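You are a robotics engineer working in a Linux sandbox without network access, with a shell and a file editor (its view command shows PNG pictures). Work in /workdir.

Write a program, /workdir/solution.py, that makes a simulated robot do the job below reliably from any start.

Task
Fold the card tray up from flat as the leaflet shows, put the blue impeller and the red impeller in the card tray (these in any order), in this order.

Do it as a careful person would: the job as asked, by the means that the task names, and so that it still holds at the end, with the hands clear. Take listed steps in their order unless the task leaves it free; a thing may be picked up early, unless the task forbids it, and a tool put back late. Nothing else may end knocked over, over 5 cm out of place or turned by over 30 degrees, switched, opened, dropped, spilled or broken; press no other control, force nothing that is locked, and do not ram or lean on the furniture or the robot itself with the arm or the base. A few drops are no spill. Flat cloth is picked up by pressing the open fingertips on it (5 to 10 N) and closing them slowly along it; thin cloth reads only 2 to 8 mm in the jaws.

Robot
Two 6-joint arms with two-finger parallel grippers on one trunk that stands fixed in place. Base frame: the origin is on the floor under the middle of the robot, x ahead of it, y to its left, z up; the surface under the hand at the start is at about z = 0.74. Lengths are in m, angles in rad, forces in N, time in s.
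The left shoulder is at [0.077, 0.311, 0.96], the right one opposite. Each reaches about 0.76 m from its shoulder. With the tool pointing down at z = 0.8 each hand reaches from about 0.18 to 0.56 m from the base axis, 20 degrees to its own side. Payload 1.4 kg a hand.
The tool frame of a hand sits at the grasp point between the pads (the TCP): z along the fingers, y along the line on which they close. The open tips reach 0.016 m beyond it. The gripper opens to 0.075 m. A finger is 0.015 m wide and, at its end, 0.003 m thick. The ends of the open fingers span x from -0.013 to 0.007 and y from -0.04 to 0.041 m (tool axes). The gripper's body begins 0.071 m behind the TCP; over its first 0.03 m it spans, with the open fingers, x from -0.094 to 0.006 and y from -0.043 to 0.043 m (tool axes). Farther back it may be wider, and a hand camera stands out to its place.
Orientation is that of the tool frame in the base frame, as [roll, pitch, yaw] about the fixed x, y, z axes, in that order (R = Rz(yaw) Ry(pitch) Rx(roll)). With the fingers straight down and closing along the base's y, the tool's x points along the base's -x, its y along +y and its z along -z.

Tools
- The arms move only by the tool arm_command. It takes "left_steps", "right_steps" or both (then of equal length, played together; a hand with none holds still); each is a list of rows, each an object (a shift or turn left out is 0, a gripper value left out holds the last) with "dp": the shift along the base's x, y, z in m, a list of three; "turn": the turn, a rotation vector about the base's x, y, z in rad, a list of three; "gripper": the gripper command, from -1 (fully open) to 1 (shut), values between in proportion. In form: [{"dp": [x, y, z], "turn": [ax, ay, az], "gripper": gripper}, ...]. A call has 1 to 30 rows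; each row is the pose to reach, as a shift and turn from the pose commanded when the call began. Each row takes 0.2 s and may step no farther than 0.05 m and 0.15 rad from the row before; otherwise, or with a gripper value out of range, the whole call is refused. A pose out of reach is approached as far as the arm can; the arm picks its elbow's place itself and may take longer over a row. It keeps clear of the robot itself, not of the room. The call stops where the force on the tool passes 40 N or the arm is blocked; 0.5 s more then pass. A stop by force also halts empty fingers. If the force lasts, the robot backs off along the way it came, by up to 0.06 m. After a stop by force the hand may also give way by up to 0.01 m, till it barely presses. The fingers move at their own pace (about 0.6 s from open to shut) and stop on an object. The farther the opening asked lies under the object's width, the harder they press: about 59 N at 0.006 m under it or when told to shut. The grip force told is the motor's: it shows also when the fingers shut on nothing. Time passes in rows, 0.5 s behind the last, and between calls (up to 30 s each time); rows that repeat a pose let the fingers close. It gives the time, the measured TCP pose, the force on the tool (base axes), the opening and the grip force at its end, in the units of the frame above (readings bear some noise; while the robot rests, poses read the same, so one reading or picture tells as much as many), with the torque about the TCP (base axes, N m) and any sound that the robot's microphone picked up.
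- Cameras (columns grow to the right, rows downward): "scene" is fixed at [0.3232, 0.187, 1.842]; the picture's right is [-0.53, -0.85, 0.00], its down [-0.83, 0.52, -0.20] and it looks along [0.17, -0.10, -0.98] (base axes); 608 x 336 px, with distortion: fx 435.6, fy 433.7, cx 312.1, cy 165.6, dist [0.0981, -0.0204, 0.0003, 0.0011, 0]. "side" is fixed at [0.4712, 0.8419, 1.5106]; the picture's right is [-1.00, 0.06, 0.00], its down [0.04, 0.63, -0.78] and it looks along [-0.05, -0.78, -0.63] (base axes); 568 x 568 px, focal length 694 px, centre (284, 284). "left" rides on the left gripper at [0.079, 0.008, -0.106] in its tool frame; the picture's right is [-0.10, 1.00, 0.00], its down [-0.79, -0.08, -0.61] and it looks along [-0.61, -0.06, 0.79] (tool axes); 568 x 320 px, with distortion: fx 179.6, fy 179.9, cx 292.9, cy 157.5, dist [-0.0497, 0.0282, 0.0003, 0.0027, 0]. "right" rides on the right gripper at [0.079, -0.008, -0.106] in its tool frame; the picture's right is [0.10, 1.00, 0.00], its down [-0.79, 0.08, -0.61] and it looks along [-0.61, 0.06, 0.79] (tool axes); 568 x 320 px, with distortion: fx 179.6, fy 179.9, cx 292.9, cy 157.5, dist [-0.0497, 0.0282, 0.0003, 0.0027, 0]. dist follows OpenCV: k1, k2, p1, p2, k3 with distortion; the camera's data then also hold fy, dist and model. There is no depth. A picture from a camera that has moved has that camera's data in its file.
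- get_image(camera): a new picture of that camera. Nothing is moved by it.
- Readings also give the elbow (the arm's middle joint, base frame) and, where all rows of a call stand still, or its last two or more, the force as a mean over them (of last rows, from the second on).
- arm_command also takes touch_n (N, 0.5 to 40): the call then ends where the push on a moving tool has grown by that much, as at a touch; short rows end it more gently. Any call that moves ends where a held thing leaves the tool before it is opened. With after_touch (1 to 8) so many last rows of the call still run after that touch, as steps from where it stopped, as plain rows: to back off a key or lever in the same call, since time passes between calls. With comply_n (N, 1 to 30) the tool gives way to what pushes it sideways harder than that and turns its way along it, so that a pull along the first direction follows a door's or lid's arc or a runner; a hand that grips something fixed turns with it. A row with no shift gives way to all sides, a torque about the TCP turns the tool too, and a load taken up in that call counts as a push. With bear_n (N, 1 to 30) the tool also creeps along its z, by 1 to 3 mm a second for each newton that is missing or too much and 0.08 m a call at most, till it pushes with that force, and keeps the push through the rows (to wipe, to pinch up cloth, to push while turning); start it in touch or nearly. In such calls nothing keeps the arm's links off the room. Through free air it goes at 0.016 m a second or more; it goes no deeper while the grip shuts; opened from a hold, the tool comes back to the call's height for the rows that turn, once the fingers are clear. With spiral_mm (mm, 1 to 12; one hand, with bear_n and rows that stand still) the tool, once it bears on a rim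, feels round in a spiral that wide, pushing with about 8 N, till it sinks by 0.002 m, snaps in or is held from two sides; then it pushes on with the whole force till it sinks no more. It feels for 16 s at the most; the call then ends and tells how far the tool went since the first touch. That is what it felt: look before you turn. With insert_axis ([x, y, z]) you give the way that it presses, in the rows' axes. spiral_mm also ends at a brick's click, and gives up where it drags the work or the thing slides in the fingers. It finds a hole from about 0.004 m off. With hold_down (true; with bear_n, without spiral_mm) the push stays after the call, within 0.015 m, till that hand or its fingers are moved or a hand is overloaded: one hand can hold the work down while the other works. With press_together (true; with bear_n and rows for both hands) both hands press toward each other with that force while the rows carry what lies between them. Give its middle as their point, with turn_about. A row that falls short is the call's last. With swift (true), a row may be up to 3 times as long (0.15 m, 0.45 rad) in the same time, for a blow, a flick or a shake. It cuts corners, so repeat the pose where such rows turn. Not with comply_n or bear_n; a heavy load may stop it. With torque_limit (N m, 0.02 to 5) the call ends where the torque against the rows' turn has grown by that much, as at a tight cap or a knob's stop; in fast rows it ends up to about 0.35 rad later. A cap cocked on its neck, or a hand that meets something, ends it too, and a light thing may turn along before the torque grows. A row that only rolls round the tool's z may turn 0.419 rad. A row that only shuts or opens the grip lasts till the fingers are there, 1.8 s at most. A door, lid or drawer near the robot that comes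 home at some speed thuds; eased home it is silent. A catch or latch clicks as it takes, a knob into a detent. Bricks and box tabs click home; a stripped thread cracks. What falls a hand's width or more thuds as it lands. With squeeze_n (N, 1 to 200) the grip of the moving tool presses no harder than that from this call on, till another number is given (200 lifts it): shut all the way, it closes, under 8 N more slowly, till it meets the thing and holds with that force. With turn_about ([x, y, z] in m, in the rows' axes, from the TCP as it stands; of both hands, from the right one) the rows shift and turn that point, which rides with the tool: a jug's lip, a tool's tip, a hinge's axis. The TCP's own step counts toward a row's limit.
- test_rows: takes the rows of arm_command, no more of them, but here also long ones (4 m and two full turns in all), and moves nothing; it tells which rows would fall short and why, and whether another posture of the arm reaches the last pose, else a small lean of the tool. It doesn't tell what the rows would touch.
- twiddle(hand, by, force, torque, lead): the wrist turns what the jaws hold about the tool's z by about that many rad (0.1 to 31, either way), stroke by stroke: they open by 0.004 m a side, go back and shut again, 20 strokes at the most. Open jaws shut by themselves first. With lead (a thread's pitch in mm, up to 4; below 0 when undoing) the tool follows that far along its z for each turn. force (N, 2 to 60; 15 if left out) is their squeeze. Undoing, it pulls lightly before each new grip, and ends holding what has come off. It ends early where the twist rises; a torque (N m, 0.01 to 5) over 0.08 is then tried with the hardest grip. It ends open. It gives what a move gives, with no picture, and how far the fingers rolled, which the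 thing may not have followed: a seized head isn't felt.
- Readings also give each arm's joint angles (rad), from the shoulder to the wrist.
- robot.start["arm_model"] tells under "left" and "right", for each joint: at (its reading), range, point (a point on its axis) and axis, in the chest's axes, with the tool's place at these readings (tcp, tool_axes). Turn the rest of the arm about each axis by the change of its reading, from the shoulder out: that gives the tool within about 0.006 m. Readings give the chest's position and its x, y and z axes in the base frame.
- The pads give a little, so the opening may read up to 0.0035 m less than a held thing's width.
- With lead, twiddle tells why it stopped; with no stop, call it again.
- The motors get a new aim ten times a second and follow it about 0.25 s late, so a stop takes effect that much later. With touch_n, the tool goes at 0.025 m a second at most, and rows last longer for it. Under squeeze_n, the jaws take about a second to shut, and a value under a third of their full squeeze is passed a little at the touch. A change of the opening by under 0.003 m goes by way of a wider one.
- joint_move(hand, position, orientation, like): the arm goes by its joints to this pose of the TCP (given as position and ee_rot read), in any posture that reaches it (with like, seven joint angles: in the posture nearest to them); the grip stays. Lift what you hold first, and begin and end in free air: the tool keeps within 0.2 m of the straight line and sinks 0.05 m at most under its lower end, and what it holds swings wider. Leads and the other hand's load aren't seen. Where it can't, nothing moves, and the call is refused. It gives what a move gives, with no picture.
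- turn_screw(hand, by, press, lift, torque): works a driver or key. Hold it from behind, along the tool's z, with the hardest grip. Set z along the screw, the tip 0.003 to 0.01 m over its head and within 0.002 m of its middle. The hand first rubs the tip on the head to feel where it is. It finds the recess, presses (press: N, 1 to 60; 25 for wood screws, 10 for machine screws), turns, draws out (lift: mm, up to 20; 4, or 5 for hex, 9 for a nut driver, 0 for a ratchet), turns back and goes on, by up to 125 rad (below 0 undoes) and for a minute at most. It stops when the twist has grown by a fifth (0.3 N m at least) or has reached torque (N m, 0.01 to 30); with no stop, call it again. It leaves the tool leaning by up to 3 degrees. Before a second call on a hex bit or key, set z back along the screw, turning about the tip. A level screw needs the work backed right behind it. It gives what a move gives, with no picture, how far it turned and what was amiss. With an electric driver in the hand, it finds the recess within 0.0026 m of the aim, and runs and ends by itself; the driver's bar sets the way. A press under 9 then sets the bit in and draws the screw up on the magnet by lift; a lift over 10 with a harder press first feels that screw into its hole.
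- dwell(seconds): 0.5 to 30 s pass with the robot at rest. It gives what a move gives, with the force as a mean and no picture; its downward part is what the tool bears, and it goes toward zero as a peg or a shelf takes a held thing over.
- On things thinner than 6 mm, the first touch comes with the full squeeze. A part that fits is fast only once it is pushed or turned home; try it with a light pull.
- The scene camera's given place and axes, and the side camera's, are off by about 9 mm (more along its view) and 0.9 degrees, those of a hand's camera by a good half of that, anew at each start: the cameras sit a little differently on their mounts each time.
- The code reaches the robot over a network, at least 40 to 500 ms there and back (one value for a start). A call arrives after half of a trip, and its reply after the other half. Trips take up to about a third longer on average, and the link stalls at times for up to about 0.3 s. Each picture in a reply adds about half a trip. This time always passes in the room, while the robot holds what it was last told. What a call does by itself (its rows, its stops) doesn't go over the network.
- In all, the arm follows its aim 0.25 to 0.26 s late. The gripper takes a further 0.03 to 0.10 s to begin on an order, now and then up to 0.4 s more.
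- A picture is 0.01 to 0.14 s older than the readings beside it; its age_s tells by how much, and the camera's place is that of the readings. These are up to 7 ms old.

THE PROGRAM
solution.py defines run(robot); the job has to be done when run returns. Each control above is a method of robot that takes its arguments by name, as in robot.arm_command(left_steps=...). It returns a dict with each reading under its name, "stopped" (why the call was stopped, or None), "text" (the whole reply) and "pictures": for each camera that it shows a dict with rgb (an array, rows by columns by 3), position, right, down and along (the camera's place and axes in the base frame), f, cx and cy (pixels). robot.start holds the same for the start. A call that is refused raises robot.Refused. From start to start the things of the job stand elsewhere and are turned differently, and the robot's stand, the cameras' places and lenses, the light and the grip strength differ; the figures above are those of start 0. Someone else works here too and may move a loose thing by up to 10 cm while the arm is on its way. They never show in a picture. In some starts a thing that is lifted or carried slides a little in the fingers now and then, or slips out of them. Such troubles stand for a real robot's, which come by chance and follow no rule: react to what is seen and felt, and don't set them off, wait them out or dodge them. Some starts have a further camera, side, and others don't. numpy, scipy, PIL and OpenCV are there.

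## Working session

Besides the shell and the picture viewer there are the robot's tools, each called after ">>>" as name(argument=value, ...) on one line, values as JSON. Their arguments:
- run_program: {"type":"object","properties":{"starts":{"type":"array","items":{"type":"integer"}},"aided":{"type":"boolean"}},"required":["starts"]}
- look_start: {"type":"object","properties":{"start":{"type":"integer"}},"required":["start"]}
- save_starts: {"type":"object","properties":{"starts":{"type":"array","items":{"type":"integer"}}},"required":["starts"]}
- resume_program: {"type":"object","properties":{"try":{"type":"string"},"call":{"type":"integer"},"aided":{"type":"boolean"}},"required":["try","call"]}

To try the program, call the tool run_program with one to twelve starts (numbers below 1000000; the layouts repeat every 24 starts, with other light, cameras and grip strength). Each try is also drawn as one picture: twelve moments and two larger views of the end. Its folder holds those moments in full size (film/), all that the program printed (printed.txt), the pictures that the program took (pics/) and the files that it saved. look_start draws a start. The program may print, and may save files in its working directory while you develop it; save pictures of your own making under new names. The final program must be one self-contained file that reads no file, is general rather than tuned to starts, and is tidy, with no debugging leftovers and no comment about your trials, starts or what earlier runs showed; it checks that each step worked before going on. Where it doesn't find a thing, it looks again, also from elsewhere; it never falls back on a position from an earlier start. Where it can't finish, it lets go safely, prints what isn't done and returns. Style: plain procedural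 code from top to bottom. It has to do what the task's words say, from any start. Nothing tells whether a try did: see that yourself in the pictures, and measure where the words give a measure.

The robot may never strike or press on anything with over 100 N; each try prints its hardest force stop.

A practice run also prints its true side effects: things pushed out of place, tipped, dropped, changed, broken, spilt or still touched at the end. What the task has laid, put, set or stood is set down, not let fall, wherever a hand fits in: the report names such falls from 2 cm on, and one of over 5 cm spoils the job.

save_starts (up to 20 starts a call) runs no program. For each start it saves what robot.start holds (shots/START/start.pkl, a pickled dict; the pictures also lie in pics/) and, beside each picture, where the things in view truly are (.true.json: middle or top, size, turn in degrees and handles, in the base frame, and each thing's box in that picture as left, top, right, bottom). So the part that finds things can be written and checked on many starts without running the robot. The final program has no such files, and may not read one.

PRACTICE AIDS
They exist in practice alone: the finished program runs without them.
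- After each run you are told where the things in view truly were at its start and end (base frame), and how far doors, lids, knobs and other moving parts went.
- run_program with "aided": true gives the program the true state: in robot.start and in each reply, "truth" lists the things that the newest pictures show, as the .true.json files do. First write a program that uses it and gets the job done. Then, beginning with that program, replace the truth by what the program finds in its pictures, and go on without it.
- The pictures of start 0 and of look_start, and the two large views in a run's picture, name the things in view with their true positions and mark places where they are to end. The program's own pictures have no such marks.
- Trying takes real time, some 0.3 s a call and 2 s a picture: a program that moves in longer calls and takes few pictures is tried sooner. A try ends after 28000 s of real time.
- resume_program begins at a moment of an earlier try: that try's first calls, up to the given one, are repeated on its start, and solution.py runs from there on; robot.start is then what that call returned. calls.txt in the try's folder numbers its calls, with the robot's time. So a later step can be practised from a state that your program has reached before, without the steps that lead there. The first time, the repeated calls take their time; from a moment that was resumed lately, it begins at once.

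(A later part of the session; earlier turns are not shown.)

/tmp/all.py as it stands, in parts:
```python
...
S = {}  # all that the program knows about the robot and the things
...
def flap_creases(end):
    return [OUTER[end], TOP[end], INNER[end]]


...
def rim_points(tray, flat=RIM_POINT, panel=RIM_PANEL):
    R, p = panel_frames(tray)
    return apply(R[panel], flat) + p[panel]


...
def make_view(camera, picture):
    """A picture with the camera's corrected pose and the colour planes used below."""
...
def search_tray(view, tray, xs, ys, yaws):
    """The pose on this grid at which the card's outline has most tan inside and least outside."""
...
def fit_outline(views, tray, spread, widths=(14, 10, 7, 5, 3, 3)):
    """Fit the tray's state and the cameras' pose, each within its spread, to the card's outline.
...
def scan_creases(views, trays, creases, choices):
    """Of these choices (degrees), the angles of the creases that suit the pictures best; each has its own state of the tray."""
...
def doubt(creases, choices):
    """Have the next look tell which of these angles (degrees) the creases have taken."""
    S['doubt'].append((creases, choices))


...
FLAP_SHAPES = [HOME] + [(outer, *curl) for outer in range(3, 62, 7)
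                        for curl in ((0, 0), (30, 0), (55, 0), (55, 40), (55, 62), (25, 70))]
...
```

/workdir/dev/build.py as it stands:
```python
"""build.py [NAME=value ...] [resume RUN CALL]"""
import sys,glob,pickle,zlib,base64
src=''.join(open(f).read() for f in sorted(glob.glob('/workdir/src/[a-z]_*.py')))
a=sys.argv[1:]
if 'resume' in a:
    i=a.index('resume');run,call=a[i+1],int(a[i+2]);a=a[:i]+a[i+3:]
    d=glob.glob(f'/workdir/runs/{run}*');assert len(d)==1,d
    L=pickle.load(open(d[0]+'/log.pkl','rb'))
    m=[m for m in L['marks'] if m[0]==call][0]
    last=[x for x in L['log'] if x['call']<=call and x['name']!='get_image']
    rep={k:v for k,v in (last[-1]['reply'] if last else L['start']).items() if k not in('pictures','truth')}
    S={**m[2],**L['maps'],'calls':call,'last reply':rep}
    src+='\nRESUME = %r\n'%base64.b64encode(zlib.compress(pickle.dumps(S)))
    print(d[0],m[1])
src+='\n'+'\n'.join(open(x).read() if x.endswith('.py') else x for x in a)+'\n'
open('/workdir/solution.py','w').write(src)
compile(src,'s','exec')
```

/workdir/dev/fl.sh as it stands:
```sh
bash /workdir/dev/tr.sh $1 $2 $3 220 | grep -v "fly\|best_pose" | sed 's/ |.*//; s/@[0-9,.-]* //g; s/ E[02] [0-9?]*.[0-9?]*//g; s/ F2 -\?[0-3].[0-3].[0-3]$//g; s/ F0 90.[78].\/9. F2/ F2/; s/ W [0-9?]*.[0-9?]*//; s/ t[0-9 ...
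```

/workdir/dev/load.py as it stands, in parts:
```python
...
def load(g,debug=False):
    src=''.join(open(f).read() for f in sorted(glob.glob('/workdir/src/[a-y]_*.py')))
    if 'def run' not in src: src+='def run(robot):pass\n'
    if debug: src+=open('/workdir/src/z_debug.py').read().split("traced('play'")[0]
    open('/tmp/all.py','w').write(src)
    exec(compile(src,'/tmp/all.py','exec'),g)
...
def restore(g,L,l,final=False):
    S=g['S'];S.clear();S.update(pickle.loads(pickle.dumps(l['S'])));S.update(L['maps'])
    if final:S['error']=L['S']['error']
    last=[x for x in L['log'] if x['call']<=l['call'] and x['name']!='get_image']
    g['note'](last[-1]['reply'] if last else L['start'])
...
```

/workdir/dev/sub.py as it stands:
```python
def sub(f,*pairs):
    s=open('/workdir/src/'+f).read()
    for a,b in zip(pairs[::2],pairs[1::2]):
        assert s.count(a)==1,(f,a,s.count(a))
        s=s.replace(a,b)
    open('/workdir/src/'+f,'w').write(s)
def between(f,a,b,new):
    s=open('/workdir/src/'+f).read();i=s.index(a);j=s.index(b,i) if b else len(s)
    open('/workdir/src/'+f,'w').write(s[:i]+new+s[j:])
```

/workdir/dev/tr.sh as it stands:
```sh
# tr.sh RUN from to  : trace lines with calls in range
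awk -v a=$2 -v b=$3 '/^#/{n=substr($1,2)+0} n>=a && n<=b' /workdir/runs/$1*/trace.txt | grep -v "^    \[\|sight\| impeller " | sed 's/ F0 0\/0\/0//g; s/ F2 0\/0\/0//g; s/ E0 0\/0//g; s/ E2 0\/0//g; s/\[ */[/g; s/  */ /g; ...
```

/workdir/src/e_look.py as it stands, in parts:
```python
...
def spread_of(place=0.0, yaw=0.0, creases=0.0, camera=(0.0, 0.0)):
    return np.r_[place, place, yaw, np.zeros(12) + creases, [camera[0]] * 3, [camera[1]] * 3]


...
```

>>> resume_program(try="048_start1", call=365, aided=true)

```text
start 1: the program ran to its end; ended at 729 s after 46 calls; force stops 0; side effects: none; picture: runs/053_start1/film.png
truly, at the start (base frame, m): card tray middle [0.511, 0.163, 0.741], turned -76.0 degrees; blue impeller middle [0.79, -0.288, 0.763], turned -27.0 degrees; card tray inside top [0.515, 0.164, 0.743], turned -76.0 degrees; red impeller middle [0.337, 0.317, 0.763], turned 174.0 degrees; card tray left front ear middle [0.395, 0.261, 0.741], turned to 0.0 degrees (shut 90.0, open 0.0); card tray front wall middle [0.423, 0.142, 0.741], turned to 0.0 degrees (shut 90.0, open 0.0); card tray left outer wall middle [0.481, 0.287, 0.741], turned to 0.0 degrees (shut 90.0, open 0.0); card tray left wall top middle [0.473, 0.319, 0.741], turned to 0.0 degrees (shut 90.0, open 0.0); card tray left inner wall middle [0.465, 0.35, 0.741], turned to 0.0 degrees (shut 90.0, open 0.0); card tray right front ear middle [0.453, 0.023, 0.741], turned to 0.0 degrees (shut 90.0, open 0.0); card tray left back ear middle [0.569, 0.303, 0.741], turned to 0.0 degrees (shut 90.0, open 0.0); new disc middle [0.51, 0.44, 0.748], turned -82.0 degrees; card tray back wall middle [0.599, 0.185, 0.741], turned to 0.0 degrees (shut 90.0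, open 0.0); card tray right outer wall middle [0.541, 0.039, 0.741], turned to 0.0 degrees (shut 90.0, open 0.0); card tray right wall top middle [0.549, 0.008, 0.741], turned to 0.0 degrees (shut 90.0, open 0.0); card tray right inner wall middle [0.556, -0.023, 0.741], turned to 0.0 degrees (shut 90.0, open 0.0)
truly, at the end (base frame, m): card tray middle [0.39, -0.007, 0.741], turned -98.0 degrees; blue impeller middle [0.377, -0.042, 0.766], turned -27.0 degrees; card tray inside top [0.394, -0.008, 0.743], turned -98.0 degrees; red impeller middle [0.391, 0.035, 0.766], turned 167.0 degrees; new disc middle [0.51, 0.44, 0.748], turned -82.0 degrees; card tray right inner wall middle [0.364, -0.19, 0.766], turned to -0.7 degrees (shut 90.0, open 0.0); scrap tray middle [0.515, 0.61, 0.752], turned -90.0 degrees; card tray right wall top middle [0.368, -0.165, 0.748], turned to 32.0 degrees (shut 90.0, open 0.0)
truly, parts that move: card tray left front ear turns from 90 (shut) to 0 (open) degrees: 0 at the start, 0 to 0 on the way, 0 at the end; card tray front wall turns from 90 (shut) to 0 (open) degrees: 0 at the start, 0 to 88.7 on the way, 88.7 at the end; card tray left outer wall turns from 90 (shut) to 0 (open) degrees: 0 at the start, 0 to 89.6 on the way, 89.6 at the end; card tray left wall top turns from 90 (shut) to 0 (open) degrees: 0 at the start, 0 to 80.5 on the way, 80.5 at the end; card tray left inner wall turns from 90 (shut) to 0 (open) degrees: 0 at the start, 0 to 98.7 on the way, 98.7 at the end; card tray right front ear turns from 90 (shut) to 0 (open) degrees: 0 at the start, 0 to 78.1 on the way, 78.1 at the end; card tray left back ear turns from 90 (shut) to 0 (open) degrees: 0 at the start, 0 to 0 on the way, 0 at the end;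 card tray back wall turns from 90 (shut) to 0 (open) degrees: 0 at the start, 0 to 91.3 on the way, 91.3 at the end
t 729 14 {('up', 1): 3, 'fetch': 2, ('up', 3): 3, ('end', 2): 3, 'blue': 3}
```

```bash
cd /workdir; bash dev/tr.sh 053 365 500 230 | sed 's/ @.*//' | grep -v "fly\|LOOK"
```

```text
#365 t648 ==== STEP blue
#366 t650 l [55 63 33] err [-1 3 -5] F [2 1 4] gap 35.9/0
#367 t651 l [55 65 95] err [1 2 -2] F [0 0 -1] gap 35.9/0
#371 t661 r go to [-226 -427 95] err [-1 0 -2] F [0 -2 -1] gap 74.9/0
#372 t662 r go to [-226 -427 71] err [0 0 1] F [0 -3 -1] gap 74.9/0
#373 t662 close look blue (array([15., 12., -11.]), np.float64(0.94))
#374 t665 r go to [-212 -440 34] err [0 -2 2] F [0 -3 -1] gap 49.9/0
#375 t668 settled [3. -0. 4.] gap 10.1
#376 t670 r go to [-212 -440 118] err [-1 6 -15] F [0 1 2] gap 10.1/60
#377 t672 r set_down to [-255 -191 129] err [-1 5 -8] F [0 0 1] gap 10.1/60
#378 t675 r set_down to [-255 -191 43] err [0 1 -3] F [0 1 1] gap 10.1/60
#379 t677 r set_down to [-255 -191 129] err [1 -2 0] F [0 3 1] gap 32.4/0
#379 t677 set down ('right', 'blue', np.float64(1.6492637906277037), 66, array([0.54, -0.28]), 0)
#379 t677 ==== -> False
#379 t677 ==== STEP blue
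#382 t681 r go to [-262 -182 93] err [1 -2 1] F [0 0 -1] gap 74.9/0
#383 t682 r go to [-262 -182 69] err [1 1 1] F [0 0 0] gap 74.9/0
#384 t682 close look blue (array([2., 4., -3.]), np.float64(0.95))
#385 t685 r go to [-257 -183 40] err [0 1 -2] F [0 0 1] gap 49.9/0
#386 t688 settled [-2. 0. -3.] gap 10.5
#387 t690 r go to [-257 -183 124] err [-1 3 -5] F [0 0 0] gap 10.5/60
#390 t693 r set_down to [-36 0 127] err [-1 4 -2] F [0 0 1] gap 10.5/60
#391 t696 r set_down to [-36 0 44] err [-1 5 0] F [0 -1 -1] gap 10.5/60
#392 t698 r set_down to [-36 0 127] err [0 1 0] F [0 0 0] gap 32.4/0
#392 t698 set down ('right', 'blue', np.float64(19.507468954478735), 15, array([0.38 , -0.035]), 3)
#395 t702 ==== -> True
#395 t702 ==== STEP red
#398 t707 l go to [399 145 95] err [0 0 -4] F [0 0 1] gap 74.9/0
#399 t708 l go to [399 145 71] err [-2 0 -4] F [0 0 1] gap 74.9/0
#400 t708 close look red (array([-1., 1., 1.]), np.float64(0.94))
#401 t711 l go to [400 147 46] err [0 2 -4] F [0 0 1] gap 49.9/0
#402 t714 settled [-1. -0. -2.] gap 10.5
#403 t716 l go to [400 147 130] err [1 2 -2] F [0 0 0] gap 10.5/60
#406 t720 l set_down to [36 0 127] err [0 2 -7] F [0 0 1] gap 10.5/60
#407 t722 l set_down to [36 0 44] err [0 3 2] F [-1 -1 -2] gap 10.5/60
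#408 t725 l set_down to [36 0 127] err [1 1 -1] F [0 0 -1] gap 32.4/0
#408 t725 set down ('left', 'red', np.float64(-39.39188473179989), 15, array([0.39 , 0.036]), 3)
#411 t729 ==== -> True
#411 t729 end; wall 106 s, cpu 2 s 01:09:51
```

```bash
cd /workdir; cat > dev/x9.py <<'E'
first_work = work
def work():
    doubt(flap_creases(2), FLAP_SHAPES)
    first_work()
E
python3 dev/build.py "STOP_AFTER=('end',2)" dev/x9.py resume 048_start0 366
```

```text
/workdir/runs/048_start0 ('end', 2)
```

>>> resume_program(try="048_start0", call=366, aided=true)

```text
start 0: the program ran to its end; ended at 669 s after 24 calls; force stops 0; side effects: none; picture: runs/054_start0/film.png
truly, at the start (base frame, m): card tray middle [0.408, 0.009, 0.741], turned -102.0 degrees; blue impeller middle [0.457, -0.286, 0.763], turned -54.0 degrees; card tray inside top [0.411, 0.009, 0.743], turned -102.0 degrees; red impeller middle [0.606, 0.317, 0.763], turned 163.0 degrees; card tray right front ear middle [0.296, -0.093, 0.741], turned to 0.0 degrees (shut 90.0, open 0.0); card tray front wall middle [0.319, 0.027, 0.741], turned to 0.0 degrees (shut 90.0, open 0.0); card tray right outer wall middle [0.382, -0.116, 0.741], turned to 0.0 degrees (shut 90.0, open 0.0); card tray right wall top middle [0.376, -0.147, 0.741], turned to 0.0 degrees (shut 90.0, open 0.0); card tray right inner wall middle [0.369, -0.178, 0.741], turned to 0.0 degrees (shut 90.0, open 0.0); card tray right back ear middle [0.471, -0.128, 0.741], turned to 0.0 degrees (shut 90.0, open 0.0); card tray left front ear middle [0.345, 0.147, 0.741], turned to 0.0 degrees (shut 90.0, open 0.0); card tray back wall middle [0.496, -0.009, 0.741], turned to 0.0 degrees (shut 90.0, open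 0.0); card tray left outer wall middle [0.433, 0.134, 0.741], turned to 0.0 degrees (shut 90.0, open 0.0); card tray left wall top middle [0.439, 0.166, 0.741], turned to 0.0 degrees (shut 90.0, open 0.0); card tray left back ear middle [0.519, 0.111, 0.741], turned to 0.0 degrees (shut 90.0, open 0.0); card tray left inner wall middle [0.446, 0.197, 0.741], turned to 0.0 degrees (shut 90.0, open 0.0)
truly, at the end (base frame, m): card tray middle [0.37, -0.028, 0.741], turned -84.0 degrees; blue impeller middle [0.457, -0.286, 0.763], turned -54.0 degrees; card tray inside top [0.374, -0.027, 0.743], turned -84.0 degrees; red impeller middle [0.606, 0.317, 0.763], turned 163.0 degrees; card tray right wall top middle [0.379, -0.122, 0.8], turned to 80.2 degrees (shut 90.0, open 0.0); card tray right front ear middle [0.344, -0.126, 0.77], turned to 89.5 degrees (shut 90.0, open 0.0); card tray right outer wall middle [0.379, -0.126, 0.771], turned to 89.6 degrees (shut 90.0, open 0.0); card tray right inner wall middle [0.379, -0.119, 0.772], turned to 100.1 degrees (shut 90.0, open 0.0)
truly, parts that move: card tray right front ear turns from 90 (shut) to 0 (open) degrees: 0 at the start, 0 to 90 on the way, 89.5 at the end; card tray front wall turns from 90 (shut) to 0 (open) degrees: 0 at the start, 0 to 88.6 on the way, 88.1 at the end; card tray right outer wall turns from 90 (shut) to 0 (open) degrees: 0 at the start, 0 to 90.5 on the way, 89.6 at the end; card tray right wall top turns from 90 (shut) to 0 (open) degrees: 0 at the start, 0 to 99.2 on the way, 80.2 at the end; card tray right inner wall turns from 90 (shut) to 0 (open) degrees: 0 at the start, 0 to 121.9 on the way, 100.1 at the end; card tray right back ear turns from 90 (shut) to 0 (open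) degrees: 0 at the start, 0 to 89.9 on the way, 89.5 at the end; card tray left front ear turns from 90 (shut) to 0 (open) degrees: 0 at the start, 0 to 0 on the way, 0 at the end; card tray back wall turns from 90 (shut) to 0 (open) degrees: 0 at the start, 0 to 88.5 on the way, 88.3 at the end
Not done: stop
t 669 12 {('up', 1): 3, ('up', 3): 2, ('wall', 3): 3, ('end', 2): 5}
```

```bash
cd /workdir; bash dev/fl.sh 054 365 500 | head -70
```

```text
#366 ==== STEP ('end', 2)
#367 l [55 63 33] err [6 -1 -2] F [-1 0 -17] gap 2.0/59 F2 49/56/64
#371 LOOK q0.55 [2 -35 -1] {6: (76, 89), 9: (103, 89), 10: (91, 49), 12: (80, 55), 14: (98, 64)}
#372 r [-79 0 16] err [0 0 42] F [4 -7 -26] gap 29.7/0 F2 47/79/40
#373 r [-90 0 24] err [-11 2 1] F [2 0 -2] gap 0.0/45 F2 9/76/82
#374 r [-79 0 16] err [-8 1 0] F [1 0 -1] gap 30.0/0 F2 5/83/93
#375 r [-150 0 110] err [0 2 1] F [0 0 0] gap 74.9/0 F2 22/55/64
#375 ==== -> False
#375 ==== STEP ('end', 2)
#376 l [55 63 33] err [9 -4 -1] F [-2 0 -19] gap 2.0/59 F2 22/55/64
#379 LOOK q0.75 [-1 -1 -1] {6: (80, 89), 9: (106, 89), 10: (14, 21)}
#380 r [-185 0 80] err [-1 2 -2] F [0 0 -1] gap 70.0/0 F2 22/55/64
#382 r [-75 0 22] err [6 -1 0] F [-1 0 1] gap 40.3/0 F2 88/67/90
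#383 r [-89 0 24] err [1 -5 4] F [0 0 -2] gap 8.3/59 F2 90/58/122
 ** ['heard: click, click']
#384 r [-89 0 14] err [1 -5 3] F [0 0 0] gap 9.2/7 F2 90/80/100
#385 r [-79 0 16] err [-2 2 0] F [0 0 -1] gap 30.4/0 F2 90/80/100
#386 r [-150 0 110] err [-1 2 0] F [0 0 1] gap 74.6/0 F2 90/80/100
#386 ==== -> True
#390 end; wall 116 s, cpu 5 s 01:16:26
```

```bash
cd /workdir/dev; python3 - <<'E'
from sub import *
between('e_look.py','def track_tray(views):','def doubt(','''def fit_creases(views, tray):
    """The tray's state near this one with all doubts settled, and the share of its outline that shows."""
    tray, trays = tray.copy(), [fit_outline([view], tray, spread_of(0.003, 0.012), (5, 3, 3))[0] for view in views]
    for creases, choices in S['doubt']:
        tray[creases] = scan_creases(views, trays, creases, choices)
        for each in trays:
            each[creases] = tray[creases]
    return fit_outline(views, tray, spread_of(0.005, 0.02, S['give'][3:]), (5, 3, 3))[::3]


def track_tray(views):
    """The tray's state in these pictures and how well it fits; it is sought farther off where it fits badly as believed."""
    belief, steps, spread = S['tray'], np.arange(-0.13, 0.131, 0.01), spread_of(0.015, 0.06)
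    tray, quality = fit_creases(views, fit_outline(views, belief, spread)[0])
    for view in views:
        if quality < 0.7:
            found = search_tray(view, tray, belief[0] + steps, belief[1] + steps, belief[2] + np.radians(np.arange(-30, 31, 5)))
            found = fit_outline(views, found, spread)[0]
            if abs(rim_points(found) - rim_points(tray)).max() > 0.005:
                found, better = fit_creases(views, np.r_[found[:3], belief[3:]])
                if better > quality + 0.05:
                    tray, quality = found, better
    return tray, quality


''')
E
cat > t_track3.py <<'E'
from load import *
load(globals(),True)
bad=0;n=0;t0=time.time()
for d in sorted(sum([glob.glob(f'/workdir/runs/{p}*') for p in sys.argv[1:]],[])):
    L=pickle.load(open(d+'/log.pkl','rb'));by={l['call']:l for l in L['log']};off=L['S'].get('offset',np.zeros(3))
    for k in L['looks']:
        if k['truth'] is None: continue
        restore(globals(),L,by[k['call']]);S.setdefault('give',np.full(15,0.04))
        views=[make_view(by[c]['kw']['camera'],by[c]['reply']['pictures'][by[c]['kw']['camera']]) for c in range(k['call']-k['count']+1,k['call']+1)]
        S['tray'],S['doubt']=k['guess'].copy(),k['changed']
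        tray,q=track_tray(views);n+=1
        e,o=[(t-k['truth']-np.r_[off,np.zeros(12)]) for t in(tray,k['tray'])]
        if abs(e-o)[:3].max()>0.02 or abs(e-o)[:2].max()>0.004 or np.nanmax(abs(e-o))>0.12:
            f=lambda e:(np.round(e[:3]*[1000,1000,57.3]).astype(int).tolist(),{i:int(np.degrees(e[i])) for i in range(3,15) if abs(e[i])>0.14})
            print(d[-10:],k['call'],'q%.2f new'%q,*f(e),'old',*f(o),flush=True)
print(n,time.time()-t0)
E
timeout 560 python3 t_track3.py 054 048
```

```text
048_start0 334 q0.66 new [-1, 0, 0] {9: 20} old [-1, 0, 0] {9: 20, 10: 52, 12: 72, 14: 97}
048_start0 371 q0.62 new [0, 0, -1] {9: 18, 10: 54, 12: 22, 14: 34} old [2, -35, -1] {6: -12, 9: 15, 10: 43, 12: 22, 14: 34}
048_start7 266 q0.58 new [2, 2, 2] {} old [2, 2, 2] {9: 51, 11: 78, 13: 97}
054_start0 371 q0.78 new [1, 0, -1] {6: -8, 9: 17} old [2, -35, -1] {6: -12, 9: 13, 10: 41, 12: 24, 14: 34}
362 140.79193496704102
```

```bash
cd /workdir; python3 dev/build.py; python3 -m pyflakes solution.py 2>&1 | head
```

```text
python3.13: No module named pyflakes
```

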